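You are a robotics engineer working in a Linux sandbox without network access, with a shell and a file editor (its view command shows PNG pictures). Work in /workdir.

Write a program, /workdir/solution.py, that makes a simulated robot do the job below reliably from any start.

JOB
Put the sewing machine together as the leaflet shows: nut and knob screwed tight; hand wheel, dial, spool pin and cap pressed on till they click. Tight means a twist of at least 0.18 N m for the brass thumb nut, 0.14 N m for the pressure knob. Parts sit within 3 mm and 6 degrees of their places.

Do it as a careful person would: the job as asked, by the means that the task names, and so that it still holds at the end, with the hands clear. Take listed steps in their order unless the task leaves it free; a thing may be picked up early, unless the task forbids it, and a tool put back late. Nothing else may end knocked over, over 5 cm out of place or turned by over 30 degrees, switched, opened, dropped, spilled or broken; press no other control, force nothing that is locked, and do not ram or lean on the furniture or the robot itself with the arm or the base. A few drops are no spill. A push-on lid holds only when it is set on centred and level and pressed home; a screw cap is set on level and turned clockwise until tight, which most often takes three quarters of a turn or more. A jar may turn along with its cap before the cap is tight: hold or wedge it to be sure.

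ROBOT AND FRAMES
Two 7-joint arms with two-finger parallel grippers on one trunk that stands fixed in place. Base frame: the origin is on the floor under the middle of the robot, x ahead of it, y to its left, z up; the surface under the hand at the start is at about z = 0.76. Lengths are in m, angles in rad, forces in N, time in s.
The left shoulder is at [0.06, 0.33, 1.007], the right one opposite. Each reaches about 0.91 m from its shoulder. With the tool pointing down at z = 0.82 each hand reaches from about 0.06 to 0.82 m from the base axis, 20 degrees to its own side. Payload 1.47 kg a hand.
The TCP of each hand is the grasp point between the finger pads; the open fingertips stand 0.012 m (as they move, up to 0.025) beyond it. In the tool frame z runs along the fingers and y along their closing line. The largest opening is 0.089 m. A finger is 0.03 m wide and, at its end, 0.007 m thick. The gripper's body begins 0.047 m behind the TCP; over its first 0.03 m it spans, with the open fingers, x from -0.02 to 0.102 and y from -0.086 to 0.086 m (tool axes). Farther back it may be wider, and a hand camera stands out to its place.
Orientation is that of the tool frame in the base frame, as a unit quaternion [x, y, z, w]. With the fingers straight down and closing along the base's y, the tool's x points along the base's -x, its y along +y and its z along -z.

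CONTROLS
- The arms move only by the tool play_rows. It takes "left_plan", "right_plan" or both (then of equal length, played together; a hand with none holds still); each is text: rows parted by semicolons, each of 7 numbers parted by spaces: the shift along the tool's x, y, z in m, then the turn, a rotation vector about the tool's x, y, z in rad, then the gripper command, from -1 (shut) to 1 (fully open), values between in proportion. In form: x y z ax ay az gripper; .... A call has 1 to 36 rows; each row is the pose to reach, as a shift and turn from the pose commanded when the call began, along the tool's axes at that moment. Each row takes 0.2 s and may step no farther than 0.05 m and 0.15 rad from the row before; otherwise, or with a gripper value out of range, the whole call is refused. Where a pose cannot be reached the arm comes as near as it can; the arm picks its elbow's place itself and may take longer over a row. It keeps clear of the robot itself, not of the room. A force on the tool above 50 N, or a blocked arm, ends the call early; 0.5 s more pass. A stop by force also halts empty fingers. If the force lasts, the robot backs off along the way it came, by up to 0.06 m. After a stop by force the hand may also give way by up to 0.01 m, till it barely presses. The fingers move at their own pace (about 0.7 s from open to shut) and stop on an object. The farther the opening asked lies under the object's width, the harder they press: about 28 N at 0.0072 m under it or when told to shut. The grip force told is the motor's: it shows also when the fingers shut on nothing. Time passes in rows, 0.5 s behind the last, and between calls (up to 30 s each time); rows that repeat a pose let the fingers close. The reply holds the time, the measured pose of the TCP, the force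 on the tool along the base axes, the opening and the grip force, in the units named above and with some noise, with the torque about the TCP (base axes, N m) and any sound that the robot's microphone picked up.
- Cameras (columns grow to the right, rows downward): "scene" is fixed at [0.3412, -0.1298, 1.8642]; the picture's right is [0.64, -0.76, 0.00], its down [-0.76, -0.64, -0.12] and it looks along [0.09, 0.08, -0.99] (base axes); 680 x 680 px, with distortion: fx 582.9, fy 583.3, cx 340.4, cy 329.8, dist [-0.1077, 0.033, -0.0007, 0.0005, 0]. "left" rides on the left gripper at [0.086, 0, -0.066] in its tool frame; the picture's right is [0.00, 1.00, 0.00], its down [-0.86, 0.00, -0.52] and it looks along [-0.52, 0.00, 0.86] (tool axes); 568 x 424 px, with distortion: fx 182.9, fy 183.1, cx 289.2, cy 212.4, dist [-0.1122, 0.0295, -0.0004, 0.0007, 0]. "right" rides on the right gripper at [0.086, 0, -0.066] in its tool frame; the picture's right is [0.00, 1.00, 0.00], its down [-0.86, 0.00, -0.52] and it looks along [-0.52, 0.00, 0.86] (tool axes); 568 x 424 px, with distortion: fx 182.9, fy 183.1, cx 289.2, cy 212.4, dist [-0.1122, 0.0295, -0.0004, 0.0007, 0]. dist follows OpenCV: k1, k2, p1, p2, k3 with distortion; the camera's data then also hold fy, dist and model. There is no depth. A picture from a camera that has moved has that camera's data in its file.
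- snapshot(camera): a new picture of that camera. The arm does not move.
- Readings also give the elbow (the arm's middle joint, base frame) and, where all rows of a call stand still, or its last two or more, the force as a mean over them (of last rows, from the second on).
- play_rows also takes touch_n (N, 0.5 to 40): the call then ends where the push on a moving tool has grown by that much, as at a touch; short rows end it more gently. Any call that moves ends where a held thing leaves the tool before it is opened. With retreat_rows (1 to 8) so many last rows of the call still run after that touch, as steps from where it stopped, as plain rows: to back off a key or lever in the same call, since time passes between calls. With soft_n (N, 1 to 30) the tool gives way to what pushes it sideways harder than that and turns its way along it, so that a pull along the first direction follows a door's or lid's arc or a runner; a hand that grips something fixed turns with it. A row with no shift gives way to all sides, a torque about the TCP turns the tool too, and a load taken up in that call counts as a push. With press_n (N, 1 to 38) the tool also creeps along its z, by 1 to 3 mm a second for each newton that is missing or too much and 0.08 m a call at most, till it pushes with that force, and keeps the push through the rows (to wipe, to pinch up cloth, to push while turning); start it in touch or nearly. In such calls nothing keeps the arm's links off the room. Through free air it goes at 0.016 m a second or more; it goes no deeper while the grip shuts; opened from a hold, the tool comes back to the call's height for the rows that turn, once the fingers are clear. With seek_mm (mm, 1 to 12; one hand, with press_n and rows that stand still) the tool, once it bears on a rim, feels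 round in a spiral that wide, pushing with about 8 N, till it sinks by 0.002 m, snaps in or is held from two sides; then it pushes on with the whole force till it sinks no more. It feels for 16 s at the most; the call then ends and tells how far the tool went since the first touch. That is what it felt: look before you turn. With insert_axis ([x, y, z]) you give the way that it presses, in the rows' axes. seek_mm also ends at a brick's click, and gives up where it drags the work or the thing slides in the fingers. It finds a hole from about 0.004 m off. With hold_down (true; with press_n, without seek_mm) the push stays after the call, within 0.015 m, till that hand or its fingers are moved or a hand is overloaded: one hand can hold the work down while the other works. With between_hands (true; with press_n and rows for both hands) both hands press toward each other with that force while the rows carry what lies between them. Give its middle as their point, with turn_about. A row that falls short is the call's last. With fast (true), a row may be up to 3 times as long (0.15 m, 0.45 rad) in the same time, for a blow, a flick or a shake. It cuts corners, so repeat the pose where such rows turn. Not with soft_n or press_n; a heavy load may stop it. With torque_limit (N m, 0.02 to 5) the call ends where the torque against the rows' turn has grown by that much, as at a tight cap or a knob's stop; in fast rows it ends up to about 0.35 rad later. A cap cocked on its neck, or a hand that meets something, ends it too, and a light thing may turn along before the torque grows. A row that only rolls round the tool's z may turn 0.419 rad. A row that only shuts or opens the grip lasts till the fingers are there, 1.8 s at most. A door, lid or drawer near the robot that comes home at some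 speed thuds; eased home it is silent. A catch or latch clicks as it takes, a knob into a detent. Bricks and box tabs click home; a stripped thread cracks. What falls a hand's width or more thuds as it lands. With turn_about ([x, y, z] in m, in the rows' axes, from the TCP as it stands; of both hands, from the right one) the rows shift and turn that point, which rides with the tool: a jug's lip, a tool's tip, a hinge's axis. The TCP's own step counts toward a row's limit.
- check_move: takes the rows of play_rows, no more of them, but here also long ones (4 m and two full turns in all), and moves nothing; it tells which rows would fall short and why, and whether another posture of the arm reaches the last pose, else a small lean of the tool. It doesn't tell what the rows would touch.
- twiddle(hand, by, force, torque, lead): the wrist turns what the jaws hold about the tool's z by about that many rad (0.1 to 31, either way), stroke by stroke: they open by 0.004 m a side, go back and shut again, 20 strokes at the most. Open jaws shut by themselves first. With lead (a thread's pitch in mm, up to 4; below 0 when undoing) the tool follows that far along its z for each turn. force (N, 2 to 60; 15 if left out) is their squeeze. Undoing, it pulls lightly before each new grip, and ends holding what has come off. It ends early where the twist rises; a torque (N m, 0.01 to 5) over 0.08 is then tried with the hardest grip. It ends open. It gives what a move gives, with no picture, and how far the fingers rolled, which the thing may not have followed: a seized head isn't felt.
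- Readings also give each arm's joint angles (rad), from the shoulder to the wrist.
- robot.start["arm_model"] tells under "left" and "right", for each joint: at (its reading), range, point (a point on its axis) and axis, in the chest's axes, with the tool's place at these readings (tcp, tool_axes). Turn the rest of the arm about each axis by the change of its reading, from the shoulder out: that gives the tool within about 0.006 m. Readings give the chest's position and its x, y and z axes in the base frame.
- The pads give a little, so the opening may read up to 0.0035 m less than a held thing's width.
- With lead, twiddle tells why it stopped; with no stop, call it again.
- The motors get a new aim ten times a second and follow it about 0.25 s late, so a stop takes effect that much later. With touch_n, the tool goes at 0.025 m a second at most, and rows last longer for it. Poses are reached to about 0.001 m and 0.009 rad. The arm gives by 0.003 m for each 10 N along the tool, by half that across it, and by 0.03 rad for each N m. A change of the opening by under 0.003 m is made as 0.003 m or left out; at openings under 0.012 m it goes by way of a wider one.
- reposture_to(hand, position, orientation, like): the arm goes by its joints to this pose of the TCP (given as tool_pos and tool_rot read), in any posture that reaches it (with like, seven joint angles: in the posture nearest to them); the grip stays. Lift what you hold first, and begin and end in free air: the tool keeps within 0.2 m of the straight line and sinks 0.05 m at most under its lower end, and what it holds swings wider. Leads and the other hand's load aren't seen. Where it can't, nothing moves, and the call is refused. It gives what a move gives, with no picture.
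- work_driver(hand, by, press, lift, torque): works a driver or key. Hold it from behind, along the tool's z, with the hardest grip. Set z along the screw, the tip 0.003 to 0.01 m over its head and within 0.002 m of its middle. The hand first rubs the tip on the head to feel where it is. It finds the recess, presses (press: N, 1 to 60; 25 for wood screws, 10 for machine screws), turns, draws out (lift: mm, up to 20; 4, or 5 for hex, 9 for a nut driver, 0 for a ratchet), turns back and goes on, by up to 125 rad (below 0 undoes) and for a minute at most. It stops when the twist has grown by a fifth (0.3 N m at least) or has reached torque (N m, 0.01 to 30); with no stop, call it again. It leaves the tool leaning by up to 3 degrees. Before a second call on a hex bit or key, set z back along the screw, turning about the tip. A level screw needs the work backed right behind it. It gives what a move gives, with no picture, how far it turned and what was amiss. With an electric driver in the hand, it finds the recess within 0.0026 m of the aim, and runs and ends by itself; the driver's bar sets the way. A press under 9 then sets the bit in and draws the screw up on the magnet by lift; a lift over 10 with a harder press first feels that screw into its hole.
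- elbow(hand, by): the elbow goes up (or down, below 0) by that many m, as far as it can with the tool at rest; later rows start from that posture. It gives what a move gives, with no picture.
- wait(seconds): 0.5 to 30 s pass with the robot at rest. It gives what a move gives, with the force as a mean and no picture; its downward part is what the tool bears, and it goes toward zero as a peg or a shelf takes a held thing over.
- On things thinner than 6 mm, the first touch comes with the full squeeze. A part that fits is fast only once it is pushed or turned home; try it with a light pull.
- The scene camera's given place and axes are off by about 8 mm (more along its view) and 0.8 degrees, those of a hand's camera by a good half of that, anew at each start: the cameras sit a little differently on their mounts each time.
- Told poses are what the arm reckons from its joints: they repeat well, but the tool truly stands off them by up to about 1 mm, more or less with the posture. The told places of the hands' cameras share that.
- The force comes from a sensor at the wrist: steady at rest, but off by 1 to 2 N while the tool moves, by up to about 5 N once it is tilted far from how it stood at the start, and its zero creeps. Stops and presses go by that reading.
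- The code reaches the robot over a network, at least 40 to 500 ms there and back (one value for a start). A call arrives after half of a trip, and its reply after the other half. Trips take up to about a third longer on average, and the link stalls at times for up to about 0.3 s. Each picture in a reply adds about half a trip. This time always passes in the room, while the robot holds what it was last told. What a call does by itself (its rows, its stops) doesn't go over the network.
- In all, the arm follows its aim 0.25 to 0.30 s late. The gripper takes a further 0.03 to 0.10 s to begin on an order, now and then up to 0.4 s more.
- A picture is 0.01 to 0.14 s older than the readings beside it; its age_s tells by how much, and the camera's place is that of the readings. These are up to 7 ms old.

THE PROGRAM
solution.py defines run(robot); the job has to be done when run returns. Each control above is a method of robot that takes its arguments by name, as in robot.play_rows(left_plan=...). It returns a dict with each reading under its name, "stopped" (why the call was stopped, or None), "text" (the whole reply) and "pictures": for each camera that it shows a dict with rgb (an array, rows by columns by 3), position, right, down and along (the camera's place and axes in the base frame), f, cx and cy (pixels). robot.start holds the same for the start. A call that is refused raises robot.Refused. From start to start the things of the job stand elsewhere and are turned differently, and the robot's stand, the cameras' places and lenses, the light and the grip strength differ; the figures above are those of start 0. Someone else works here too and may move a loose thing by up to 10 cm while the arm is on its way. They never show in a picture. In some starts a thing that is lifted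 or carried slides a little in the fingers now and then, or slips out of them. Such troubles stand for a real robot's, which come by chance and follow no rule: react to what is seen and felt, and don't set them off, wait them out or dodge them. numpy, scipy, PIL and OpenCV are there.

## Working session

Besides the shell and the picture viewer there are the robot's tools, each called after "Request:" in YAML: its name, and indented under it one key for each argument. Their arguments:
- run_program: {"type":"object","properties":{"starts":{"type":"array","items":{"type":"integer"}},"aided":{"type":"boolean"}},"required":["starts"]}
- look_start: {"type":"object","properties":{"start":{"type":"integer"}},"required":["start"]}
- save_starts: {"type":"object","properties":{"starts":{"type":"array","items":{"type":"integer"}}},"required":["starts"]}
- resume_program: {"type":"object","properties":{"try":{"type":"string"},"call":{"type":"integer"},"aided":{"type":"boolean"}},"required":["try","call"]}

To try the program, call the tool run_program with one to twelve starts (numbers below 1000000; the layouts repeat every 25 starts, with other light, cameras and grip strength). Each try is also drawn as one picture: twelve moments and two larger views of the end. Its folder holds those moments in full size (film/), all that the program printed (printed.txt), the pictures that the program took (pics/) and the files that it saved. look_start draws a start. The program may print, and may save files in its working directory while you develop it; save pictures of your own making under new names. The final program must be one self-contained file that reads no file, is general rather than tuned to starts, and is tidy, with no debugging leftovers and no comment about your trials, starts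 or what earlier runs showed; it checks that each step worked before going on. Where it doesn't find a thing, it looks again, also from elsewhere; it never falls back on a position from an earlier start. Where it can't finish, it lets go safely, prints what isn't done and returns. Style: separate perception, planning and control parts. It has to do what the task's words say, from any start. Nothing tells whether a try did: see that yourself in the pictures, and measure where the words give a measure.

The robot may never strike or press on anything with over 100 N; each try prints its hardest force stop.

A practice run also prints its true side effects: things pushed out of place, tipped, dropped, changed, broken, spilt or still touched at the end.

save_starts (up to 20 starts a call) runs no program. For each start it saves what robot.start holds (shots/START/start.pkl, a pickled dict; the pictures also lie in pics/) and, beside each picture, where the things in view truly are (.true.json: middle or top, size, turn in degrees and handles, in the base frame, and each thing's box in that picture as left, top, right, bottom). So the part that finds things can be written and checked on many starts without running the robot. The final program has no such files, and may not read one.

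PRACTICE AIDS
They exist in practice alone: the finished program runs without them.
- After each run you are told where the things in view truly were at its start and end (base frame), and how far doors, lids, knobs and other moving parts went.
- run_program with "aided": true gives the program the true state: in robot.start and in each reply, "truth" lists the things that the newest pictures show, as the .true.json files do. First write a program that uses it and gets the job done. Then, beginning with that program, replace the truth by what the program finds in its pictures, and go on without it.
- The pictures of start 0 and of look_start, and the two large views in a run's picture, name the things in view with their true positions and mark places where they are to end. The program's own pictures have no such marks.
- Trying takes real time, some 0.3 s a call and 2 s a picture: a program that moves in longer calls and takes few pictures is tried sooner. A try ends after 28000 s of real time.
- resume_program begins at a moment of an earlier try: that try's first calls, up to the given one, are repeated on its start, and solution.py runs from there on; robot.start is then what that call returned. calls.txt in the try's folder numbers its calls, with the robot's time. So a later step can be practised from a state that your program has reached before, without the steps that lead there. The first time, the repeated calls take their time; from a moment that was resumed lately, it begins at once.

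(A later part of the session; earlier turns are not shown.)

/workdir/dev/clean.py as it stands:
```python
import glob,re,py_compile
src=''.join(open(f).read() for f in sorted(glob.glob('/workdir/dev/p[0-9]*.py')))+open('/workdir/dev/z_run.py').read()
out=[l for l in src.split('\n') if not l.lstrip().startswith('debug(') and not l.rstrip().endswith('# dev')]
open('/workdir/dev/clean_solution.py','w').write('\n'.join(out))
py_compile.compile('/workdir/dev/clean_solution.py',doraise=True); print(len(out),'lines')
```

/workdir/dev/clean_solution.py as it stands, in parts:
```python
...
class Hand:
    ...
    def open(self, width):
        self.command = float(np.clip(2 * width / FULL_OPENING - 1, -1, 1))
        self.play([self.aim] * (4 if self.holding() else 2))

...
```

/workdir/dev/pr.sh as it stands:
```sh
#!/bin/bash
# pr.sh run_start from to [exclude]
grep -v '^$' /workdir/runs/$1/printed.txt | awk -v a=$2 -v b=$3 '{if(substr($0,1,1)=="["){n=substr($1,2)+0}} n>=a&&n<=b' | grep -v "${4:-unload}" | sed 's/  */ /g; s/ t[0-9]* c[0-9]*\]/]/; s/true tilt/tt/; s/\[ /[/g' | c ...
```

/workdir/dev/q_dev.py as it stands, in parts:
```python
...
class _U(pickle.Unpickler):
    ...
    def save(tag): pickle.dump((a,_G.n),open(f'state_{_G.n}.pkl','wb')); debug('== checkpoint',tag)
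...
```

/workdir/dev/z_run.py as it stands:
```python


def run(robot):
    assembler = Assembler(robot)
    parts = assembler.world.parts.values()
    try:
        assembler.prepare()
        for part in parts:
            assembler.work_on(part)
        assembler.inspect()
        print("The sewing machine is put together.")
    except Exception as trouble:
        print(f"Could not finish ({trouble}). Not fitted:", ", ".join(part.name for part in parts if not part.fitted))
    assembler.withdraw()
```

Request:
resume_program:
  try: "034_start1014"
  call: 697

```text
start 1014: the program ran to its end; ended at 2544 s after 448 calls; force stops 0; side effects: none; picture: runs/036_start1014/film.png
truly, at the start (base frame, m): feed dog middle [0.635, 0.46, 0.77], turned -178.0 degrees; bobbin case middle [0.704, 0.504, 0.765], turned -158.0 degrees; pink bobbin middle [0.378, 0.281, 0.771], turned 159.0 degrees; pink bobbin middle [0.374, 0.415, 0.766], turned 10.0 degrees; needle plate middle [0.753, 0.365, 0.774], turned 21.0 degrees; machine arm middle [0.689, 0.099, 0.834], turned -90.0 degrees; top cover middle [0.434, 0.048, 0.79], turned -78.0 degrees; needle bar middle [0.665, 0.38, 0.836], turned -90.0 degrees; felt pad middle [0.43, -0.1, 0.779], turned -90.0 degrees; pink cotton reel middle [0.526, -0.27, 0.772], turned -176.0 degrees; brass thumb nut middle [0.548, -0.084, 0.776], turned 152.0 degrees; pressure knob middle [0.547, 0.313, 0.777], turned 77.0 degrees; hand wheel middle [0.666, -0.118, 0.805], turned -180.0 degrees; tension dial middle [0.425, 0.3, 0.783], turned -90.0 degrees; spool pin middle [0.665, -0.185, 0.805], turned -90.0 degrees; spool cap middle [0.376, -0.096, 0.771], turned -90.0 degrees
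truly, at the end (base frame, m): pink bobbin middle [0.569, 0.113, 0.943], turned -81.0 degrees; needle plate middle [0.55, 0.185, 0.813], turned -90.0 degrees; machine arm middle [0.571, 0.1, 0.874], turned -90.0 degrees; top cover middle [0.569, 0.076, 0.937], turned -90.0 degrees; needle bar middle [0.556, 0.186, 0.884], turned -91.0 degrees; felt pad middle [0.569, 0.067, 0.94], turned 73.0 degrees; pink cotton reel middle [0.568, 0.068, 0.962], turned 37.0 degrees; brass thumb nut middle [0.569, 0.016, 0.941], turned -53.0 degrees; pressure knob middle [0.585, 0.186, 0.938], turned -58.0 degrees; hand wheel middle [0.569, -0.011, 0.899], turned -180.0 degrees; tension dial middle [0.542, 0.121, 0.904], turned -90.0 degrees; spool cap middle [0.569, 0.068, 0.989], turned 152.0 degrees
```

```bash
cd /workdir/dev; grep -a "TROUBLE\|ALL DONE\|Error\|rival\|examine\|search\|=====" ../runs/036_start1014/printed.txt | cut -c1-150
```

```text
[697 t0 c2] ===== winder bobbin
[697 t0 c2] search None []
[705 t1783 c15] search right [0.53 0.4  0.35 0.34 0.29 0.28 0.26 0.24]
[711 t1810 c18] examine winder bobbin 3 0.57 0.55 0.66 427.64 at [375.1 -96.5 770.1] tilt 26.6
[711 t1810 c18] rival winder bobbin 0.57 felt pad True 0.25
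[711 t1810 c19] rival winder bobbin 0.57 spool cap True 0.56
[711 t1810 c23] rival winder bobbin 0.57 spool cap False 0.83
[720 t1832 c32] search left [0.72]
[724 t1848 c33] examine winder bobbin 2 0.83 0.81 0.97 306.98 at [374.3 413.9 766.3] tilt 0.0
[745 t1889 c40] examine winder bobbin 2 0.82 0.83 0.9 340.37 at [569.7 112.4 943.6] tilt 0.0
[745 t1889 c40] ===== felt pad
[754 t1912 c42] examine felt pad 3 0.75 0.67 0.95 635.57 at [ 430.7 -100.6  779.2] tilt 0.0
[822 t2025 c50] examine felt pad 2 0.81 0.77 0.97 398.69 at [569.4  66.6 939.6] tilt 0.0
[822 t2025 c50] ===== cotton reel
[828 t2044 c51] examine cotton reel 2 0.77 0.68 0.94 517.52 at [ 525.8 -271.   772.5] tilt 90.0
[853 t2101 c61] examine cotton reel 3 0.79 0.72 0.95 905.82 at [ 501.2 -160.8  789.2] tilt 0.0
[917 t2210 c71] examine cotton reel 2 0.73 0.64 0.94 629.46 at [568.8  66.9 962.6] tilt 0.0
[917 t2210 c71] ===== spool cap
[926 t2234 c73] examine spool cap 3 0.79 0.64 0.97 567.05 at [375.5 -96.7 770.8] tilt 27.0
[1136 t2514 c84] examine spool cap 3 0.71 0.61 0.99 720.32 at [569.5  66.8 989.3] tilt 0.0
[1143 t2529 c92] ALL DONE
```

```bash
cd /workdir/dev; ./pr.sh 036_start1014 917 1145 "unload\|  now\|misplacement\|refresh" 120 | awk '/ease/{n++; if(n%5!=1) next} {print}' | head -90; awk '/^#/{n=$1} /^heard/{printf "%s %s %s; ", n,$2,$3}' ../runs/036_start1014/trace.txt
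```

```text
[917] swing 0.03
[917] examine cotton reel 2 0.73 0.64 0.94 629.46 at [568.8 66.9 962.6] tilt 0.0
[917] == checkpoint cotton reel
[917] ===== spool cap
[926] examine spool cap 3 0.79 0.64 0.97 567.05 at [375.5 -96.7 770.8] tilt 27.0
[926] plan right True False 3.76 [-2.52 0. 31.3 ] [0. 22.5 0. ]
[929] hover 0.64 194.41 [-1.6 0. -0. 0. -0. 0. ] at [373.9 -96.7 770.8] tilt 27.0
[933] shut 23.3 24.1 [-0.65 0.03 -0.38] [-0.3 -0.4 0.8 -0.1 -0. 0.1] 28.1
[934] gripped 0.43 183.36 [1.1 0.5 0. -0.6 0.4 -0.3] at [375. -96.5 770.9] tilt 26.6
[936] load 23.3 0.56 205.21 [-0.2 0. -2. -0.1 -8. -0. ] at [372. -96.9 810.8] tilt 46.4
[939] load 23.3 0.63 211.21 [0.1 0.1 -1.2 0.1 -4.9 0.1] at [568.9 66.1 1014.2] tilt 16.6
[939] machine machine arm 0.75 1382.01 [0.1 0.2 0. -0. -0. 0. ]
[942] ease 12.25 [0.63 -0.15] [0. 0. 0.] 
[947] ease 9.75 [0.83 -0.05] [0.11 0.14 1.3 ] 
[954] ease 9.95 [1.53 0.05] [0. 0.13 0.64] 
[961] ease 10.55 [1.13 1.15] [-0.04 -0.04 -0.05] 
[968] ease 11.05 [-0.67 1.15] [-0.04 -0.03 0.09] 
[973] ease 9.45 [-0.77 1.05] [-0.05 -0.09 3.6 ] 
[981] ease 9.64 [-2.37 -0.45] [0.05 -0.09 3.27] 
[989] ease 9.65 [-1.27 -0.85] [0.01 0.05 3.18] 
[997] ease 9.75 [1.03 -1.55] [0.19 0.01 2.33] 
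[1005] ease 9.75 [2.23 0.95] [0.12 0.11 0.54] 
[1013] ease 10.35 [0.13 2.65] [0.05 0.05 0.05] 
[1021] ease 11.75 [-2.67 0.75] [0.03 0.01 -0.02] 
[1026] ease 9.85 [-2.47 0.75] [0.01 0. 3.51] 
[1034] ease 9.84 [-3.17 -1.05] [0.16 0.15 2.5 ] 
[1042] ease 9.84 [-0.57 -2.75] [-0.04 -0.06 1.22] 
[1050] ease 10.25 [2.23 -1.65] [-0.01 -0.07 0.05] 
[1056] load 23.3 0.66 195.09 [-1.7 -0. -0.3 -0.1 -8.7 -0. ] at [568.1 65.4 1014.5] tilt 20.2
[1056] machine machine arm 0.71 1385.67 [-0.1 0.5 0. -0. -0. 0. ]
[1060] ease 12.83 [-0.34 -0.04] [-0.03 0.02 -0.04] 
[1065] ease 8.83 [-0.14 -0.14] [0.13 0.03 1.06] 
[1073] ease 9.23 [1.66 0.36] [-0.03 -0.04 0.03] 
[1078] ease 7.33 [1.76 1.06] [0.03 1.07 0.2 ] 
[1083] ease 5.13 [1.36 2.06] [0.2 -0.05 0.19] 
[1087] seated [1.6 2.3 2.9 -0.1 -0.2 -0.2] [0.29 -0.01 1.85]
[1087] press 0.0 0.0 [0. 0. 0. 0. 0. 0.] [0. 0. 0.] 
[1088] press 0.7 0.1 [0. 0. -0.1 0. 0. 0. ] [-0.18 -0.18 0.7 ] 
[1089] press 1.73 0.2 [0.1 0.1 -0.2 0. 0. 0. ] [-0.42 -0.4 1.73] 
[1090] press 2.69 0.4 [0.1 0.1 -0.4 0. -0. 0. ] [-0.71 -0.66 2.69] 
[1091] press 3.7 0.5 [0.3 -0.3 -0.5 0.1 -0.1 0. ] [-1.04 -0.13 3.7 ] 
[1092] press 4.54 0.6 [0. -0.3 -0.6 0.1 -0.2 0. ] [0. -0.19 4.54] 
[1093] press 4.51 0.6 [-0.1 -0.3 -0.6 0.1 -0.2 0. ] [0.02 -0.18 4.51] 
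[1094] press 4.06 2.6 [0.3 -0.2 -2.6 0.1 -0.3 0.1] [0.07 0.43 4.06] 
[1095] press 5.23 2.6 [0.2 -0.1 -2.6 0.1 -0.3 0. ] [0.16 -0.07 5.23] 
[1096] press 5.37 2.6 [0.2 -0.1 -2.6 0.1 -0.3 0. ] [0.18 -0.16 5.37] 
[1097] press 7.33 2.6 [0.3 -0.1 -2.6 0.2 -0.5 0.1] [-0.53 -0.07 7.33] snap
[1102] short landing [0. 0.3 -4. -0.1 0.5 0.1] [-0.23 -0.19 -1.3 ]
[1106] press 0.0 0.0 [0. 0. 0. 0. 0. 0.] [0. 0. 0.] snap
[1107] press 1.3 0.1 [-0.1 0. -0.1 0.1 0. 0. ] [0.13 -0.09 1.3 ] snap
[1108] press 2.97 0.2 [-0.1 0. -0.2 0.1 -0.1 0. ] [0.22 -0.07 2.97] snap
[1109] press 4.06 0.2 [-0.1 0. -0.2 0.1 -0.1 0. ] [0.07 -0.18 4.06] snap
[1110] press 5.23 0.2 [-0.1 0. -0.2 0.2 -0.2 0. ] [-0.05 -0.34 5.23] snap
[1111] press 6.44 0.2 [-0.1 0. -0.2 0.2 -0.2 0. ] [-0.18 -0.46 6.44] snap
[1112] press 7.64 0.3 [-0.1 0. -0.3 0.1 -0.2 -0. ] [-0.33 -0.64 7.64] snap
[1113] press 8.91 0.3 [0. -0.2 -0.3 0.3 -0.3 0. ] [-0.68 -0.04 8.91] snap
[1114] press 10.14 0.3 [0. 0.1 -0.3 0.3 -0.3 0. ] [-0.76 -0.81 10.14] snap
[1115] press 11.41 0.3 [0.1 -0.1 -0.3 0.5 -0.3 0. ] [-1.21 -0.51 11.41] snap
[1116] press 12.24 0.4 [-0.1 -0.3 -0.4 0.5 -0.5 0. ] [-0.46 -0.06 12.24] snap
[1117] press 13.61 0.4 [0. -0.1 -0.4 0.5 -0.6 -0. ] [-1.02 -1.05 13.61] snap
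[1118] press 14.58 0.4 [-0.2 -0.3 -0.4 0.6 -0.7 -0. ] [-0.33 -0.14 14.58] snap
[1119] press 15.74 0.4 [-0.2 -0.3 -0.4 0.6 -0.7 -0. ] [-0.2 0. 15.74] snap
[1120] press 16.9 0.5 [-0.3 0. -0.5 0.6 -0.8 -0.1] [-0.19 -0.84 16.9 ] snap
[1121] press 18.03 0.5 [-0.2 -0.2 -0.5 0.7 -0.8 -0. ] [-0.49 -0.42 18.03] snap
[1122] press 19.17 0.5 [-0.2 -0.2 -0.5 0.7 -0.9 -0. ] [-0.68 -0.46 19.17] snap
[1134] swing -0.14
[1136] examine spool cap 3 0.71 0.61 0.99 720.32 at [569.5 66.8 989.3] tilt 0.0
[1136] == checkpoint spool cap
[1143] swing -0.02
[1143] inspect bobbin case 0.16 0.0
[1143] inspect feed dog 0.16 0.0
[1143] inspect lower bobbin 0.16 0.0
[1143] inspect needle plate 0.71 730.88
[1143] inspect machine arm 0.66 881.39
[1143] inspect top cover 0.81 1091.0
[1143] inspect brass thumb nut 0.72 419.65
[1143] inspect pressure knob 0.7 528.68
[1143] inspect needle bar 0.63 328.63
[1143] inspect spool pin 0.21 30.65
[1143] inspect tension dial 0.77 239.26
[1143] inspect hand wheel 0.73 1010.88
[1143] inspect winder bobbin 0.68 234.62
[1143] inspect felt pad 0.63 230.52
[1143] inspect cotton reel 0.79 379.04
[1143] inspect spool cap 0.68 436.04
[1143] ALL DONE
 
#1097 snap ; 
```

```bash
cd /workdir/dev; echo '{"until":null,"state":null}' > cfg.json; python clean.py; python /tmp/unused.py; mkdir -p bak25; cp p*.py q_dev.py z_run.py clean_solution.py bak25/; cp clean_solution.py ../solution.py; diff bak24/clean_solution.py ../solution.py; md5sum ../solution.py
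```

```text
2959 lines
unused local _slender rays 1422
unused local examine seen 2500
134 max line
['    def open(self, width):', '        self.open(width)', '        hand.open(opening)', '            hand.open(hand.width + 0.008)']
1303a1304,1306
>     if well_seen(part) and best.grade < PLAUSIBLE:
>         sunk = [settle_load(part, tool, shifted(pose, -Z * depth * MM), view, others) for depth in range(3, 40, 2)]
>         best = max([best] + sunk, key=lambda match: match.grade)
1354a1358,1375
> def true_owner(world, part, match, views):
>     """Small parts look alike.  Returns the loose part that a weak match really shows, with its own match."""
>     spot, owner, best = carry(match.pose, part.middle), part, match
>     if not part.small or match.grade > LIKELY + 0.02 or world.holder(part, match.pose) is not None:
>         return owner, best
>     rivals = [other for other in world.parts.values() if not other.fitted and other.shape is not part.shape
>               and other.small and 0.7 < other.radius / part.radius < 1.4]
>     for rival in sorted(rivals, key=lambda rival: rival.pose is not None):
>         for upright in (True, False):
>             other = identify(world, rival, spot, views, upright)
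>             there = np.linalg.norm(carry(other.pose, rival.middle) - spot) < 0.5 * part.radius
>             if there and other.grade > max(match.grade + 0.08, best.grade + 0.01, LIKELY) and world.allows(rival, other.pose):
>                 owner, best = rival, other
>             if not 0.4 < other.grade < SURE:
>                 break
>     return owner, best
> 
> 
2461c2482,2484
<                     part.pose = matches[0].pose if matches and matches[0].grade > least else None
---
>                     if matches and matches[0].grade > least:
>                         owner, match = true_owner(world, part, matches[0], views)
>                         owner.pose = match.pose
2508c2531,2534
<         part.pose = match.pose if match.grade > least and world.allows(part, match.pose) else None
---
>         part.pose = None
>         if match.grade > least and world.allows(part, match.pose):
>             owner, match = true_owner(world, part, match, views)
>             owner.pose = match.pose
2599,2600c2625,2627
<         goal = shifted(hand.aim, stroke)
<         if hand.feel(goal, 25.0, 5 * MM):
---
>         """Takes the gripped part up; a large one that slides in the fingers is put back."""
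>         part, start, grip, pads = hand.load, hand.aim, hand.grip, Z * 0.015
>         if hand.feel(shifted(start, stroke), 25.0, 5 * MM):
2603c2630,2635
<         self.check_load(hand)
---
>         _, grade = self.check_load(hand)
>         if well_seen(part) and (grade < 0.4 or np.linalg.norm(carry(hand.grip @ inverse(grip), pads) - pads) > 0.01):
>             hand.feel(start, 4.0, 2 * MM)
>             self.let_go(hand, hand.width + 0.008)
>             part.pose = start @ grip
>             raise Mishap("it slid in the fingers")
2606c2638,2639
<         """Looks at how the part now sits in the fingers."""
---
>         """Looks at how the part now sits in the fingers.  Returns the picture, and how well the
>         part was made out in it."""
2612c2645
<         return view
---
>         return view, match.grade
2637c2670
<         view = self.check_load(hand)
---
>         view, _ = self.check_load(hand)
2839a2873
>                 print(f"Setback with the {part.name}: {caught}.")
6c75a300542b039dc79563bca48d6a7a  ../solution.py
```

Request:
run_program:
  starts: [2001,2004,2008,2010,2014,2016,2019,2020,2021,2023]

```text
start 2001: the program ran to its end; ended at 2965 s after 1019 calls; force stops 0; side effects: none; picture: runs/037_start2001/film.png
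truly, at the start (base frame, m): feed dog middle [0.433, 0.292, 0.777], turned -78.0 degrees; bobbin case middle [0.268, 0.33, 0.764], turned -172.0 degrees; pink bobbin middle [0.522, 0.475, 0.766], turned -83.0 degrees; pink bobbin middle [0.274, 0.229, 0.77], turned -95.0 degrees; needle plate middle [0.666, 0.36, 0.773], turned 78.0 degrees; machine arm middle [0.589, 0.099, 0.834], turned -90.0 degrees; top cover middle [0.33, 0.102, 0.79], turned -90.0 degrees; needle bar middle [0.565, 0.38, 0.836], turned -90.0 degrees; felt pad middle [0.33, -0.1, 0.779], turned -90.0 degrees; pink cotton reel middle [0.345, -0.222, 0.789], turned 140.0 degrees; brass thumb nut middle [0.39, -0.099, 0.776], turned -173.0 degrees; pressure knob middle [0.609, 0.453, 0.773], turned 23.0 degrees; hand wheel middle [0.566, -0.118, 0.805], turned -180.0 degrees; tension dial middle [0.325, 0.3, 0.783], turned -90.0 degrees; spool pin middle [0.565, -0.185, 0.805], turned -90.0 degrees; spool cap middle [0.333, -0.038, 0.775], turned -25.0 degrees
truly, at the end (base frame, m): pink bobbin middle [0.47, 0.114, 0.943], turned 91.0 degrees; needle plate middle [0.45, 0.186, 0.813], turned -89.0 degrees; machine arm middle [0.471, 0.1, 0.874], turned -90.0 degrees; top cover middle [0.469, 0.076, 0.937], turned -91.0 degrees; needle bar middle [0.457, 0.187, 0.884], turned -46.0 degrees; felt pad middle [0.431, 0.341, 0.782], turned -152.0 degrees; pink cotton reel middle [0.421, 0.36, 0.781], turned 27.0 degrees; brass thumb nut middle [0.469, 0.016, 0.941], turned -92.0 degrees; pressure knob middle [0.486, 0.186, 0.938], turned 22.0 degrees; hand wheel middle [0.469, -0.011, 0.899], turned 180.0 degrees; tension dial middle [0.442, 0.121, 0.904], turned -90.0 degrees; spool pin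 middle [0.423, 0.357, 0.781], turned 34.0 degrees; spool cap middle [0.409, 0.385, 0.781], turned 31.0 degrees
Setback with the felt pad: it has moved.
Setback with the felt pad: it was not found.
Setback with the felt pad: it was not found.
Could not finish (felt pad: it was not found). Not fitted: felt pad

start 2004: the program ran to its end; ended at 2027 s after 850 calls; force stops 0; side effects: none; picture: runs/037_start2004/film.png
truly, at the start (base frame, m): feed dog middle [0.631, 0.287, 0.777], turned 100.0 degrees; bobbin case middle [0.476, 0.142, 0.773], turned -11.0 degrees; pink bobbin middle [0.327, 0.281, 0.771], turned -118.0 degrees; pink bobbin middle [0.328, 0.151, 0.771], turned -27.0 degrees; needle plate middle [0.605, 0.145, 0.785], turned -90.0 degrees; machine arm middle [0.638, -0.051, 0.834], turned -90.0 degrees; top cover middle [0.38, -0.048, 0.79], turned -90.0 degrees; needle bar middle [0.615, 0.23, 0.836], turned -90.0 degrees; felt pad middle [0.38, -0.25, 0.779], turned -90.0 degrees; pink cotton reel middle [0.367, -0.348, 0.789], turned 21.0 degrees; brass thumb nut middle [0.406, -0.176, 0.776], turned 149.0 degrees; pressure knob middle [0.561, 0.323, 0.768], turned 117.0 degrees; hand wheel middle [0.616, -0.268, 0.805], turned -180.0 degrees; tension dial middle [0.375, 0.15, 0.783], turned -90.0 degrees; spool pin middle [0.615, -0.335, 0.805], turned -90.0 degrees; spool cap middle [0.31, -0.099, 0.766], turned -153.0 degrees
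truly, at the end (base frame, m): pink bobbin middle [0.517, -0.036, 0.943], turned 149.0 degrees; needle plate middle [0.497, 0.036, 0.813], turned -90.0 degrees; machine arm middle [0.519, -0.05, 0.874], turned -90.0 degrees; top cover middle [0.518, -0.074, 0.937], turned -90.0 degrees; needle bar middle [0.504, 0.037, 0.884], turned -81.0 degrees; felt pad middle [0.518, -0.082, 0.94], turned 163.0 degrees; pink cotton reel middle [0.518, -0.081, 0.962], turned -53.0 degrees; brass thumb nut middle [0.518, -0.133, 0.941], turned -178.0 degrees; pressure knob middle [0.533, 0.037, 0.938], turned 26.0 degrees; hand wheel middle [0.518, -0.16, 0.899], turned -180.0 degrees; tension dial middle [0.49, -0.029, 0.904], turned -90.0 degrees; spool pin middle [0.518, -0.082, 0.959], turned -135.0 degrees; spool cap middle [0.518, -0.082, 0.989], turned 147.0 degrees
The sewing machine is put together.

start 2008: the program ran to its end; ended at 2305 s after 877 calls; force stops 0; side effects: none; picture: runs/037_start2008/film.png
truly, at the start (base frame, m): feed dog middle [0.58, 0.472, 0.768], turned 165.0 degrees; bobbin case middle [0.403, 0.37, 0.773], turned 77.0 degrees; pink bobbin middle [0.354, 0.242, 0.775], turned -63.0 degrees; pink bobbin middle [0.31, 0.341, 0.766], turned 54.0 degrees; needle plate middle [0.605, 0.295, 0.785], turned -90.0 degrees; machine arm middle [0.638, 0.099, 0.834], turned -90.0 degrees; top cover middle [0.38, 0.102, 0.79], turned -90.0 degrees; needle bar middle [0.615, 0.38, 0.836], turned -90.0 degrees; felt pad middle [0.38, -0.1, 0.779], turned -90.0 degrees; pink cotton reel middle [0.386, -0.147, 0.789], turned -120.0 degrees; brass thumb nut middle [0.536, -0.084, 0.776], turned -26.0 degrees; pressure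 knob middle [0.644, 0.518, 0.769], turned -53.0 degrees; hand wheel middle [0.616, -0.117, 0.805], turned -180.0 degrees; tension dial middle [0.375, 0.3, 0.783], turned -90.0 degrees; spool pin middle [0.615, -0.185, 0.805], turned -90.0 degrees; spool cap middle [0.466, -0.094, 0.775], turned -122.0 degrees
truly, at the end (base frame, m): pink bobbin middle [0.521, 0.114, 0.943], turned 128.0 degrees; needle plate middle [0.5, 0.186, 0.813], turned -89.0 degrees; machine arm middle [0.521, 0.1, 0.874], turned -90.0 degrees; top cover middle [0.52, 0.076, 0.937], turned -90.0 degrees; needle bar middle [0.507, 0.186, 0.884], turned 29.0 degrees; felt pad middle [0.521, 0.068, 0.94], turned 163.0 degrees; pink cotton reel middle [0.52, 0.067, 0.962], turned 75.0 degrees; brass thumb nut middle [0.52, 0.016, 0.941], turned 90.0 degrees; pressure knob middle [0.536, 0.186, 0.938], turned -23.0 degrees; hand wheel middle [0.519, -0.011, 0.899], turned 180.0 degrees; tension dial middle [0.493, 0.121, 0.904], turned -90.0 degrees; spool cap middle [0.52, 0.068, 0.989], turned -169.0 degrees
Setback with the lower bobbin: the fingers did not close on it.
Setback with the winder bobbin: it has moved.
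The sewing machine is put together.

start 2010: the program ran to its end; ended at 2129 s after 826 calls; force stops 0; side effects: none; picture: runs/037_start2010/film.png
truly, at the start (base frame, m): feed dog middle [0.363, 0.115, 0.768], turned -63.0 degrees; bobbin case middle [0.415, 0.252, 0.773], turned -137.0 degrees; pink bobbin middle [0.674, 0.322, 0.775], turned 42.0 degrees; pink bobbin middle [0.382, 0.35, 0.766], turned 159.0 degrees; needle plate middle [0.655, 0.195, 0.785], turned -90.0 degrees; machine arm middle [0.688, -0.001, 0.834], turned -90.0 degrees; top cover middle [0.43, 0.002, 0.79], turned -90.0 degrees; needle bar middle [0.665, 0.28, 0.836], turned -90.0 degrees; felt pad middle [0.43, -0.2, 0.779], turned -90.0 degrees; pink cotton reel middle [0.567, -0.318, 0.789], turned -127.0 degrees; brass thumb nut middle [0.409, -0.13, 0.776], turned -171.0 degrees; pressure knob middle [0.521, 0.185, 0.777], turned -113.0 degrees; hand wheel middle [0.666, -0.218, 0.805], turned -180.0 degrees; tension dial middle [0.425, 0.2, 0.783], turned -90.0 degrees; spool pin middle [0.665, -0.285, 0.805], turned -90.0 degrees; spool cap middle [0.451, -0.138, 0.775], turned -169.0 degrees
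truly, at the end (base frame, m): pink bobbin middle [0.57, 0.013, 0.943], turned 128.0 degrees; needle plate middle [0.55, 0.086, 0.813], turned -90.0 degrees; machine arm middle [0.572, 0.0, 0.874], turned -90.0 degrees; top cover middle [0.57, -0.024, 0.937], turned -90.0 degrees; needle bar middle [0.557, 0.086, 0.884], turned -90.0 degrees; felt pad middle [0.571, -0.032, 0.94], turned -144.0 degrees; pink cotton reel middle [0.57, -0.032, 0.962], turned 127.0 degrees; brass thumb nut middle [0.57, -0.084, 0.941], turned 27.0 degrees; pressure knob middle [0.586, 0.086, 0.938], turned 83.0 degrees; hand wheel middle [0.57, -0.111, 0.899], turned -180.0 degrees; tension dial middle [0.543, 0.021, 0.904], turned -90.0 degrees; spool pin middle [0.57, -0.032, 0.959], turned -165.0 degrees; spool cap middle [0.57, -0.032, 0.989], turned 160.0 degrees
Setback with the lower bobbin: it slipped out of the fingers.
The sewing machine is put together.

start 2014: the program ran to its end; ended at 2473 s after 962 calls; force stops 0; side effects: none; picture: runs/037_start2014/film.png
truly, at the start (base frame, m): feed dog middle [0.635, 0.46, 0.77], turned -178.0 degrees; bobbin case middle [0.704, 0.504, 0.765], turned -158.0 degrees; pink bobbin middle [0.378, 0.281, 0.771], turned 159.0 degrees; pink bobbin middle [0.374, 0.415, 0.766], turned 10.0 degrees; needle plate middle [0.753, 0.365, 0.774], turned 21.0 degrees; machine arm middle [0.689, 0.099, 0.834], turned -90.0 degrees; top cover middle [0.434, 0.048, 0.79], turned -78.0 degrees; needle bar middle [0.665, 0.38, 0.836], turned -90.0 degrees; felt pad middle [0.43, -0.1, 0.779], turned -90.0 degrees; pink cotton reel middle [0.526, -0.27, 0.772], turned -176.0 degrees; brass thumb nut middle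 [0.548, -0.084, 0.776], turned 152.0 degrees; pressure knob middle [0.547, 0.313, 0.777], turned 77.0 degrees; hand wheel middle [0.666, -0.118, 0.805], turned -180.0 degrees; tension dial middle [0.425, 0.3, 0.783], turned -90.0 degrees; spool pin middle [0.665, -0.185, 0.805], turned -90.0 degrees; spool cap middle [0.376, -0.096, 0.771], turned -90.0 degrees
truly, at the end (base frame, m): pink bobbin middle [0.57, 0.114, 0.943], turned -61.0 degrees; needle plate middle [0.55, 0.187, 0.813], turned -90.0 degrees; machine arm middle [0.571, 0.101, 0.874], turned -90.0 degrees; top cover middle [0.57, 0.076, 0.937], turned -90.0 degrees; needle bar middle [0.556, 0.187, 0.884], turned -82.0 degrees; felt pad middle [0.57, 0.068, 0.94], turned 149.0 degrees; pink cotton reel middle [0.57, 0.069, 0.962], turned 38.0 degrees; brass thumb nut middle [0.57, 0.017, 0.941], turned -132.0 degrees; pressure knob middle [0.585, 0.187, 0.938], turned 164.0 degrees; hand wheel middle [0.57, -0.01, 0.899], turned -180.0 degrees; tension dial middle [0.542, 0.122, 0.904], turned -90.0 degrees; spool cap middle [0.57, 0.068, 0.989], turned 165.0 degrees
Setback with the feed dog: it slipped out of the fingers.
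Setback with the needle bar: it slipped out of the fingers.
The sewing machine is put together.

start 2016: the program ran to its end; ended at 2395 s after 897 calls; force stops 0; side effects: none; picture: runs/037_start2016/film.png
truly, at the start (base frame, m): feed dog middle [0.411, 0.281, 0.768], turned -23.0 degrees; bobbin case middle [0.491, 0.373, 0.773], turned 29.0 degrees; pink bobbin middle [0.737, 0.523, 0.766], turned 174.0 degrees; pink bobbin middle [0.427, 0.385, 0.771], turned -127.0 degrees; needle plate middle [0.705, 0.295, 0.785], turned -90.0 degrees; machine arm middle [0.739, 0.099, 0.834], turned -90.0 degrees; top cover middle [0.463, 0.09, 0.79], turned -100.0 degrees; needle bar middle [0.715, 0.38, 0.836], turned -90.0 degrees; felt pad middle [0.48, -0.1, 0.779], turned -90.0 degrees; pink cotton reel middle [0.487, -0.202, 0.789], turned 89.0 degrees; brass thumb nut middle [0.531, -0.101, 0.776], turned 16.0 degrees; pressure knob middle [0.695, 0.429, 0.777], turned -149.0 degrees; hand wheel middle [0.716, -0.118, 0.805], turned -180.0 degrees; tension dial middle [0.475, 0.3, 0.783], turned -90.0 degrees; spool pin middle [0.715, -0.185, 0.805], turned -90.0 degrees; spool cap middle [0.428, -0.033, 0.772], turned 88.0 degrees
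truly, at the end (base frame, m): pink bobbin middle [0.621, 0.113, 0.943], turned 157.0 degrees; needle plate middle [0.6, 0.186, 0.813], turned -91.0 degrees; machine arm middle [0.621, 0.1, 0.874], turned -90.0 degrees; top cover middle [0.62, 0.076, 0.937], turned -90.0 degrees; needle bar middle [0.605, 0.187, 0.883], turned -155.0 degrees; felt pad middle [0.619, 0.067, 0.94], turned -31.0 degrees; pink cotton reel middle [0.62, 0.068, 0.962], turned 118.0 degrees; brass thumb nut middle [0.619, 0.016, 0.941], turned 153.0 degrees; pressure knob middle [0.636, 0.186, 0.938], turned 3.0 degrees; hand wheel middle [0.619, -0.011, 0.899], turned 180.0 degrees; tension dial middle [0.592, 0.121, 0.904], turned -90.0 degrees; spool cap middle [0.62, 0.068, 0.989], turned -108.0 degrees
Setback with the needle plate: it can't be looked at.
The sewing machine is put together.

start 2019: the program ran to its end; ended at 2271 s after 861 calls; force stops 0; side effects: none; picture: runs/037_start2019/film.png
truly, at the start (base frame, m): feed dog middle [0.65, 0.247, 0.774], turned 127.0 degrees; bobbin case middle [0.504, 0.167, 0.773], turned 178.0 degrees; pink bobbin middle [0.447, 0.172, 0.775], turned 77.0 degrees; pink bobbin middle [0.37, 0.14, 0.766], turned 53.0 degrees; needle plate middle [0.655, 0.095, 0.785], turned -90.0 degrees; machine arm middle [0.688, -0.101, 0.834], turned -90.0 degrees; top cover middle [0.43, -0.098, 0.79], turned -90.0 degrees; needle bar middle [0.665, 0.18, 0.836], turned -90.0 degrees; felt pad middle [0.43, -0.3, 0.779], turned -90.0 degrees; pink cotton reel middle [0.554, -0.389, 0.789], turned 89.0 degrees; brass thumb nut middle [0.363, -0.122, 0.767], turned 25.0 degrees; pressure knob middle [0.726, 0.252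, 0.772], turned -19.0 degrees; hand wheel middle [0.666, -0.318, 0.805], turned -180.0 degrees; tension dial middle [0.425, 0.1, 0.783], turned -90.0 degrees; spool pin middle [0.665, -0.385, 0.805], turned -90.0 degrees; spool cap middle [0.379, -0.181, 0.772], turned -174.0 degrees
truly, at the end (base frame, m): pink bobbin middle [0.571, -0.086, 0.943], turned 159.0 degrees; needle plate middle [0.55, -0.014, 0.813], turned -89.0 degrees; machine arm middle [0.572, -0.1, 0.874], turned -90.0 degrees; top cover middle [0.57, -0.125, 0.937], turned -90.0 degrees; needle bar middle [0.557, -0.014, 0.884], turned -46.0 degrees; felt pad middle [0.569, -0.133, 0.94], turned 164.0 degrees; pink cotton reel middle [0.569, -0.132, 0.962], turned -77.0 degrees; brass thumb nut middle [0.57, -0.184, 0.941], turned 49.0 degrees; pressure knob middle [0.587, -0.014, 0.938], turned -157.0 degrees; hand wheel middle [0.569, -0.211, 0.899], turned 180.0 degrees; tension dial middle [0.543, -0.079, 0.904], turned -90.0 degrees; spool pin middle [0.57, -0.133, 0.959], turned 44.0 degrees; spool cap middle [0.57, -0.133, 0.989], turned 19.0 degrees; blue shorts middle [0.469, 0.641, 0.791], its own corners (two of the hem, then the upper outer ends) [[0.42, 0.657, 0.761], [0.462, 0.541, 0.761], [0.503, 0.59, 0.761], [0.5, 0.635, 0.761]], the middle of its top edge [0.562, 0.671, 0.765], 26% lying open
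The sewing machine is put together.

start 2020: the program ran to its end; ended at 2033 s after 866 calls; force stops 0; side effects: none; picture: runs/037_start2020/film.png
truly, at the start (base frame, m): feed dog middle [0.663, 0.331, 0.777], turned -70.0 degrees; bobbin case middle [0.443, 0.25, 0.773], turned -90.0 degrees; pink bobbin middle [0.308, 0.269, 0.766], turned -161.0 degrees; pink bobbin middle [0.536, 0.263, 0.775], turned 87.0 degrees; needle plate middle [0.605, 0.245, 0.785], turned -90.0 degrees; machine arm middle [0.639, 0.049, 0.834], turned -90.0 degrees; top cover middle [0.38, 0.052, 0.79], turned -90.0 degrees; needle bar middle [0.615, 0.33, 0.836], turned -90.0 degrees; felt pad middle [0.38, -0.15, 0.779], turned -90.0 degrees; pink cotton reel middle [0.706, -0.287, 0.772], turned -90.0 degrees; brass thumb nut middle [0.324, -0.138, 0.769], turned 31.0 degrees; pressure knob middle [0.353, 0.206, 0.777], turned 92.0 degrees; hand wheel middle [0.616, -0.168, 0.805], turned -180.0 degrees; tension dial middle [0.375, 0.25, 0.783], turned -90.0 degrees; spool pin middle [0.615, -0.235, 0.805], turned -90.0 degrees; spool cap middle [0.482, -0.146, 0.775], turned -42.0 degrees
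truly, at the end (base frame, m): pink bobbin middle [0.516, 0.065, 0.943], turned 43.0 degrees; needle plate middle [0.496, 0.137, 0.813], turned -90.0 degrees; machine arm middle [0.518, 0.051, 0.874], turned -90.0 degrees; top cover middle [0.517, 0.027, 0.937], turned -90.0 degrees; needle bar middle [0.503, 0.138, 0.884], turned -45.0 degrees; felt pad middle [0.517, 0.019, 0.94], turned 163.0 degrees; pink cotton reel middle [0.517, 0.019, 0.962], turned -125.0 degrees; brass thumb nut middle [0.518, -0.033, 0.941], turned -42.0 degrees; pressure knob middle [0.532, 0.138, 0.938], turned 32.0 degrees; hand wheel middle [0.518, -0.059, 0.899], turned -179.0 degrees; tension dial middle [0.489, 0.072, 0.904], turned -90.0 degrees; spool cap middle [0.517, 0.019, 0.989], turned -27.0 degrees
Setback with the spool cap: it slipped out of the fingers.
The sewing machine is put together.

start 2021: the program ran to its end; ended at 2154 s after 854 calls; force stops 0; side effects: none; picture: runs/037_start2021/film.png
truly, at the start (base frame, m): feed dog middle [0.639, 0.424, 0.772], turned -18.0 degrees; bobbin case middle [0.393, 0.3, 0.773], turned -90.0 degrees; pink bobbin middle [0.552, 0.448, 0.771], turned -55.0 degrees; pink bobbin middle [0.287, 0.252, 0.775], turned -85.0 degrees; needle plate middle [0.555, 0.295, 0.785], turned -90.0 degrees; machine arm middle [0.589, 0.099, 0.834], turned -90.0 degrees; top cover middle [0.33, 0.102, 0.79], turned -90.0 degrees; needle bar middle [0.565, 0.38, 0.836], turned -90.0 degrees; felt pad middle [0.33, -0.1, 0.779], turned -90.0 degrees; pink cotton reel middle [0.321, -0.191, 0.789], turned -25.0 degrees; brass thumb nut middle [0.27, 0.002, 0.767], turned -153.0 degrees; pressure knob middle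 [0.267, 0.322, 0.768], turned -28.0 degrees; hand wheel middle [0.566, -0.118, 0.805], turned -180.0 degrees; tension dial middle [0.325, 0.3, 0.783], turned -90.0 degrees; spool pin middle [0.565, -0.185, 0.805], turned -90.0 degrees; spool cap middle [0.393, -0.1, 0.775], turned -90.0 degrees
truly, at the end (base frame, m): pink bobbin middle [0.467, 0.118, 0.943], turned 123.0 degrees; needle plate middle [0.447, 0.19, 0.813], turned -89.0 degrees; machine arm middle [0.468, 0.104, 0.874], turned -90.0 degrees; top cover middle [0.467, 0.08, 0.937], turned -90.0 degrees; needle bar middle [0.453, 0.191, 0.884], turned 29.0 degrees; felt pad middle [0.467, 0.073, 0.94], turned -54.0 degrees; pink cotton reel middle [0.466, 0.072, 0.962], turned 170.0 degrees; brass thumb nut middle [0.467, 0.02, 0.941], turned 54.0 degrees; pressure knob middle [0.483, 0.19, 0.938], turned 60.0 degrees; hand wheel middle [0.467, -0.007, 0.899], turned 180.0 degrees; tension dial middle [0.439, 0.125, 0.904], turned -90.0 degrees; spool cap middle [0.467, 0.072, 0.989], turned -135.0 degrees
The sewing machine is put together.

start 2023: the program ran to its end; ended at 2483 s after 914 calls; force stops 0; side effects: none; picture: runs/037_start2023/film.png
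truly, at the start (base frame, m): feed dog middle [0.589, 0.219, 0.777], turned 118.0 degrees; bobbin case middle [0.391, 0.154, 0.773], turned 86.0 degrees; pink bobbin middle [0.622, 0.442, 0.766], turned -173.0 degrees; pink bobbin middle [0.373, 0.202, 0.766], turned 32.0 degrees; needle plate middle [0.765, 0.267, 0.768], turned 6.0 degrees; machine arm middle [0.688, -0.001, 0.834], turned -90.0 degrees; top cover middle [0.43, 0.002, 0.79], turned -90.0 degrees; needle bar middle [0.665, 0.28, 0.836], turned -90.0 degrees; felt pad middle [0.43, -0.2, 0.779], turned -90.0 degrees; pink cotton reel middle [0.39, -0.289, 0.789], turned -45.0 degrees; brass thumb nut middle [0.502, -0.167, 0.776], turned 59.0 degrees; pressure knob middle [0.539, 0.166, 0.777], turned -123.0 degrees; hand wheel middle [0.666, -0.218, 0.805], turned -180.0 degrees; tension dial middle [0.425, 0.2, 0.783], turned -90.0 degrees; spool pin middle [0.665, -0.285, 0.805], turned -90.0 degrees; spool cap middle [0.36, -0.062, 0.766], turned -90.0 degrees
truly, at the end (base frame, m): pink bobbin middle [0.571, 0.013, 0.943], turned -39.0 degrees; needle plate middle [0.55, 0.086, 0.813], turned -91.0 degrees; machine arm middle [0.571, 0.0, 0.874], turned -91.0 degrees; top cover middle [0.57, -0.024, 0.937], turned -91.0 degrees; needle bar middle [0.558, 0.086, 0.884], turned -92.0 degrees; felt pad middle [0.57, -0.033, 0.94], turned 179.0 degrees; pink cotton reel middle [0.57, -0.032, 0.962], turned 29.0 degrees; brass thumb nut middle [0.569, -0.084, 0.941], turned -40.0 degrees; pressure knob middle [0.587, 0.086, 0.938], turned -72.0 degrees; hand wheel middle [0.569, -0.111, 0.899], turned 179.0 degrees; tension dial middle [0.543, 0.021, 0.904], turned -91.0 degrees; spool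 pin middle [0.57, -0.032, 0.959], turned -46.0 degrees; spool cap middle [0.57, -0.032, 0.989], turned 74.0 degrees
Setback with the machine arm: it would not go in.
The sewing machine is put together.
```

```bash
cd /workdir/runs/037_start2001/pics; python - <<'EOF'
from PIL import Image, ImageDraw
import glob
fs=[f for f in sorted(glob.glob('*.png'),key=lambda f:int(f.split('_')[0])) if not f.startswith('000')]
snaps=[(int(l.split()[0]),l.split()[1]) for l in open('../calls.txt') if 'snapshot' in l]
print(len(fs),len(snaps)); print([(c,t) for c,t in snaps if c>780])
m=list(zip(snaps,fs))
def sheet(sel,name,cols=6,w=320):
    h=w*424//568
    im=Image.new('RGB',(cols*w,((len(sel)+cols-1)//cols)*h))
    for i,(c,f) in enumerate(sel):
        t=Image.open(f).convert('RGB').crop((84,40,484,339)).resize((w,h)); ImageDraw.Draw(t).text((3,3),f"call {c[0]} {f}",fill=(255,255,0)); im.paste(t,((i%cols)*w,(i//cols)*h))
    im.save(name)
sheet([x for x in m if x[0][0]>815][:30],'/tmp/s1.png')
EOF
```

```text
240 240
[(781, '2144.7'), (783, '2147.5'), (786, '2161.6'), (846, '2251.9'), (848, '2255.2'), (851, '2263.8'), (853, '2268.2'), (855, '2271.5'), (857, '2274.3'), (859, '2284.5'), (861, '2287.9'), (864, '2296.8'), (866, '2301.1'), (868, '2306.3'), (870, '2316.0'), (873, '2351.9'), (876, '2359.3'), (878, '2363.6'), (880, '2371.4'), (883, '2409.8'), (888, '2416.8'), (890, '2419.5'), (893, '2433.1'), (899, '2443.5'), (902, '2450.1'), (904, '2454.6'), (906, '2467.8'), (908, '2471.5'), (911, '2482.5'), (914, '2493.7'), (916, '2496.1'), (918, '2501.4'), (923, '2518.9'), (925, '2522.5'), (927, '2526.0'), (929, '2529.1'), (934, '2570.3'), (937, '2575.1'), (939, '2579.4'), (941, '2582.6'), (945, '2620.4'), (947, '2624.1'), (949, '2628.1'), (952, '2635.5'), (955, '2674.0'), (957, '2677.3'),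 (959, '2680.0'), (961, '2682.9'), (965, '2723.3'), (967, '2726.7'), (970, '2740.3'), (973, '2751.3'), (975, '2753.8'), (977, '2759.1'), (979, '2766.0'), (982, '2773.2'), (984, '2776.7'), (986, '2779.3'), (989, '2808.2'), (991, '2811.0'), (993, '2814.4'), (995, '2817.6'), (999, '2855.1'), (1001, '2862.0'), (1004, '2868.5'), (1007, '2876.5'), (1011, '2914.8'), (1013, '2917.9'), (1015, '2921.2'), (1017, '2927.3')]
```

View /tmp/s1.png

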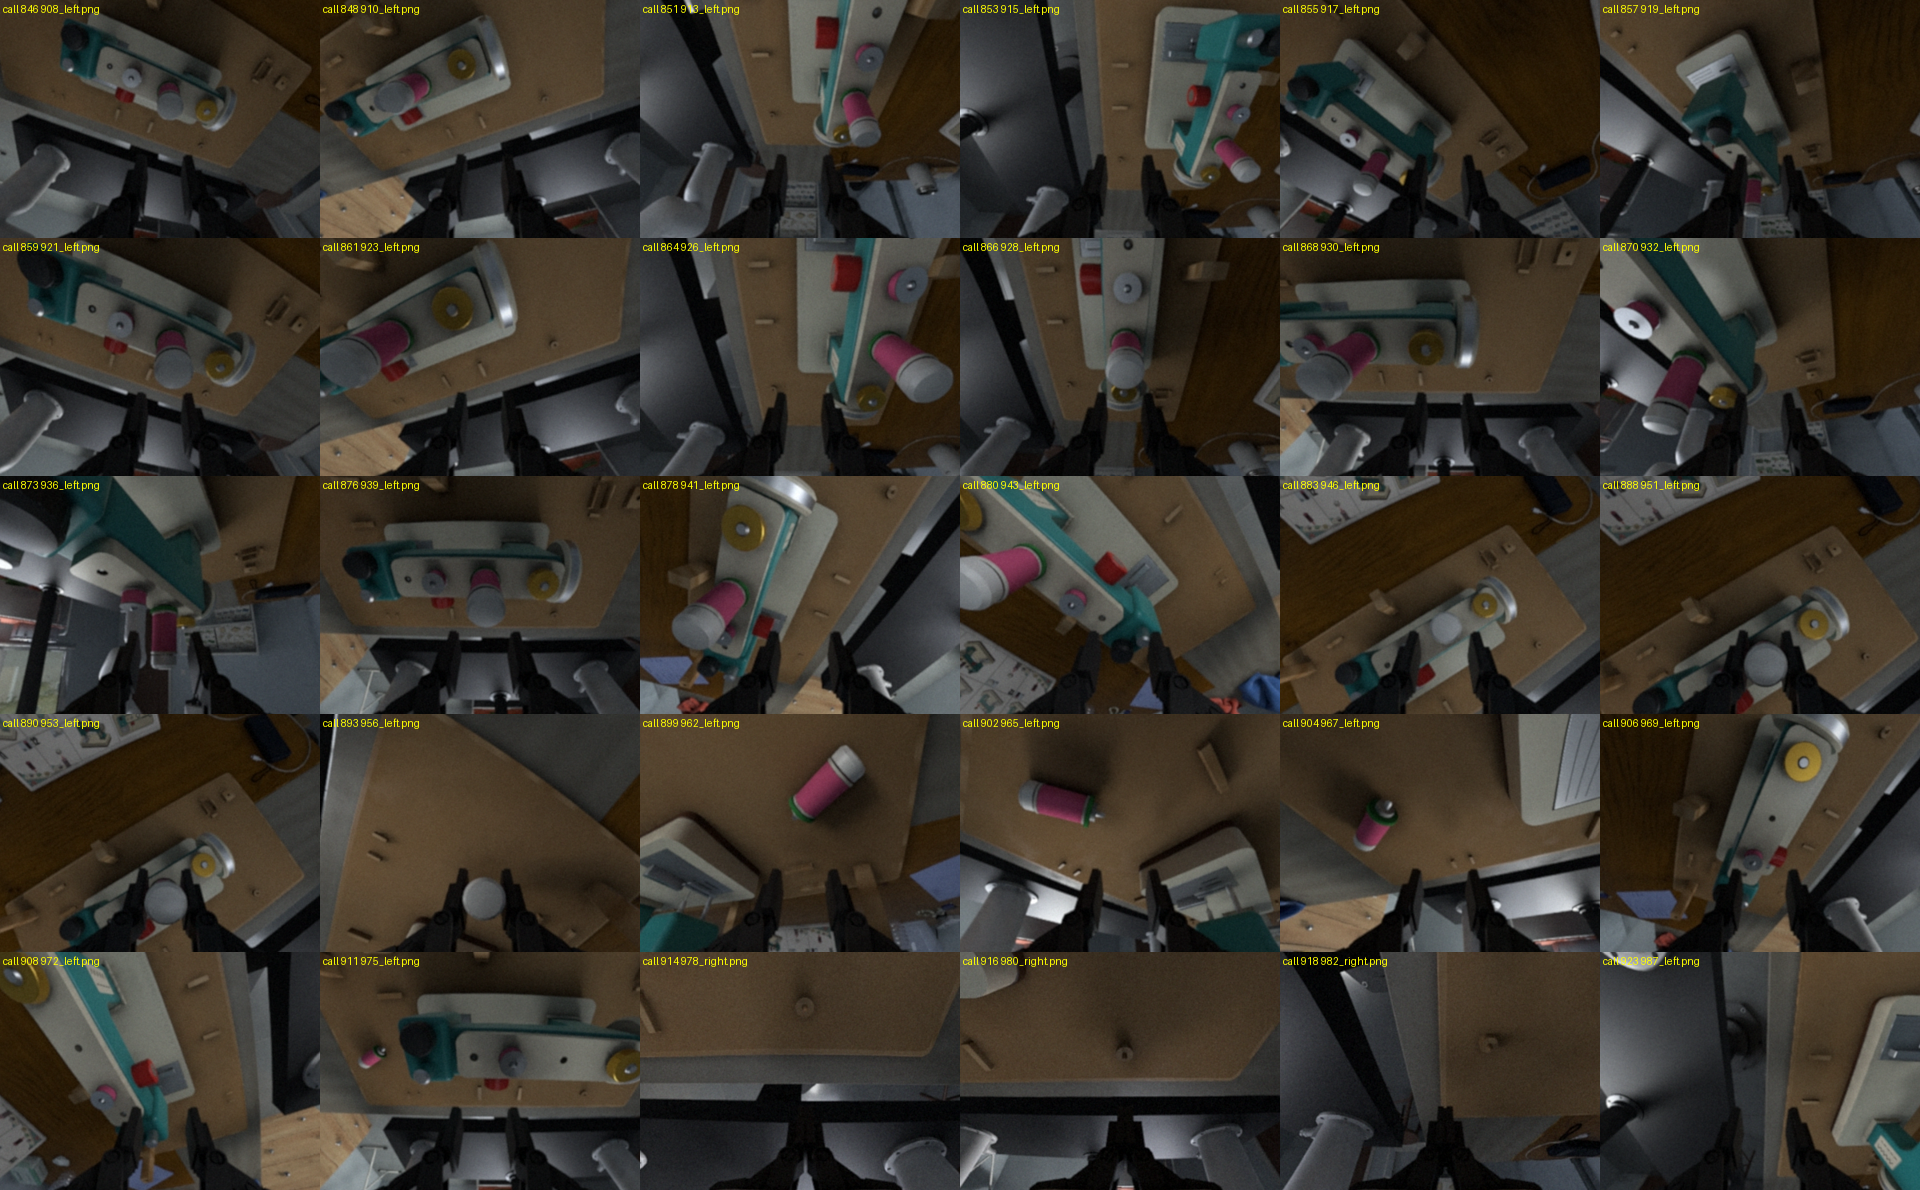

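```bash
cd /workdir/runs; python - <<'EOF'
import glob,re,collections
G=collections.defaultdict(list)
for d in sorted(glob.glob('029_*')+glob.glob('034_*')):
    for l in open(d+'/printed.txt',errors='ignore'):
        m=re.search(r'\] inspect (\D*) ([\d.]+) ([\d.]+)',l)
        if m and float(m.group(3))>100: G[m.group(1)].append(float(m.group(2)))
for k,v in G.items(): print(k,sorted(v)[:6],len(v))
EOF
```

```text
needle plate [0.44, 0.54, 0.62, 0.62, 0.62, 0.63] 14
machine arm [0.53, 0.6, 0.6, 0.62, 0.63, 0.63] 14
top cover [0.67, 0.75, 0.76, 0.78, 0.79, 0.79] 14
brass thumb nut [0.68, 0.69, 0.7, 0.7, 0.7, 0.71] 14
pressure knob [0.61, 0.66, 0.66, 0.67, 0.68, 0.68] 14
tension dial [0.67, 0.71, 0.74, 0.74, 0.75, 0.75] 14
hand wheel [0.64, 0.65, 0.66, 0.69, 0.69, 0.7] 14
winder bobbin [0.59, 0.67, 0.7, 0.7, 0.71, 0.71] 14
felt pad [0.47, 0.49, 0.51, 0.51, 0.54, 0.55] 14
cotton reel [0.71, 0.74, 0.74, 0.74, 0.75, 0.76] 14
spool cap [0.58, 0.64, 0.71, 0.72, 0.73, 0.74] 14
needle bar [0.49, 0.52, 0.53, 0.53, 0.54, 0.56] 12
```

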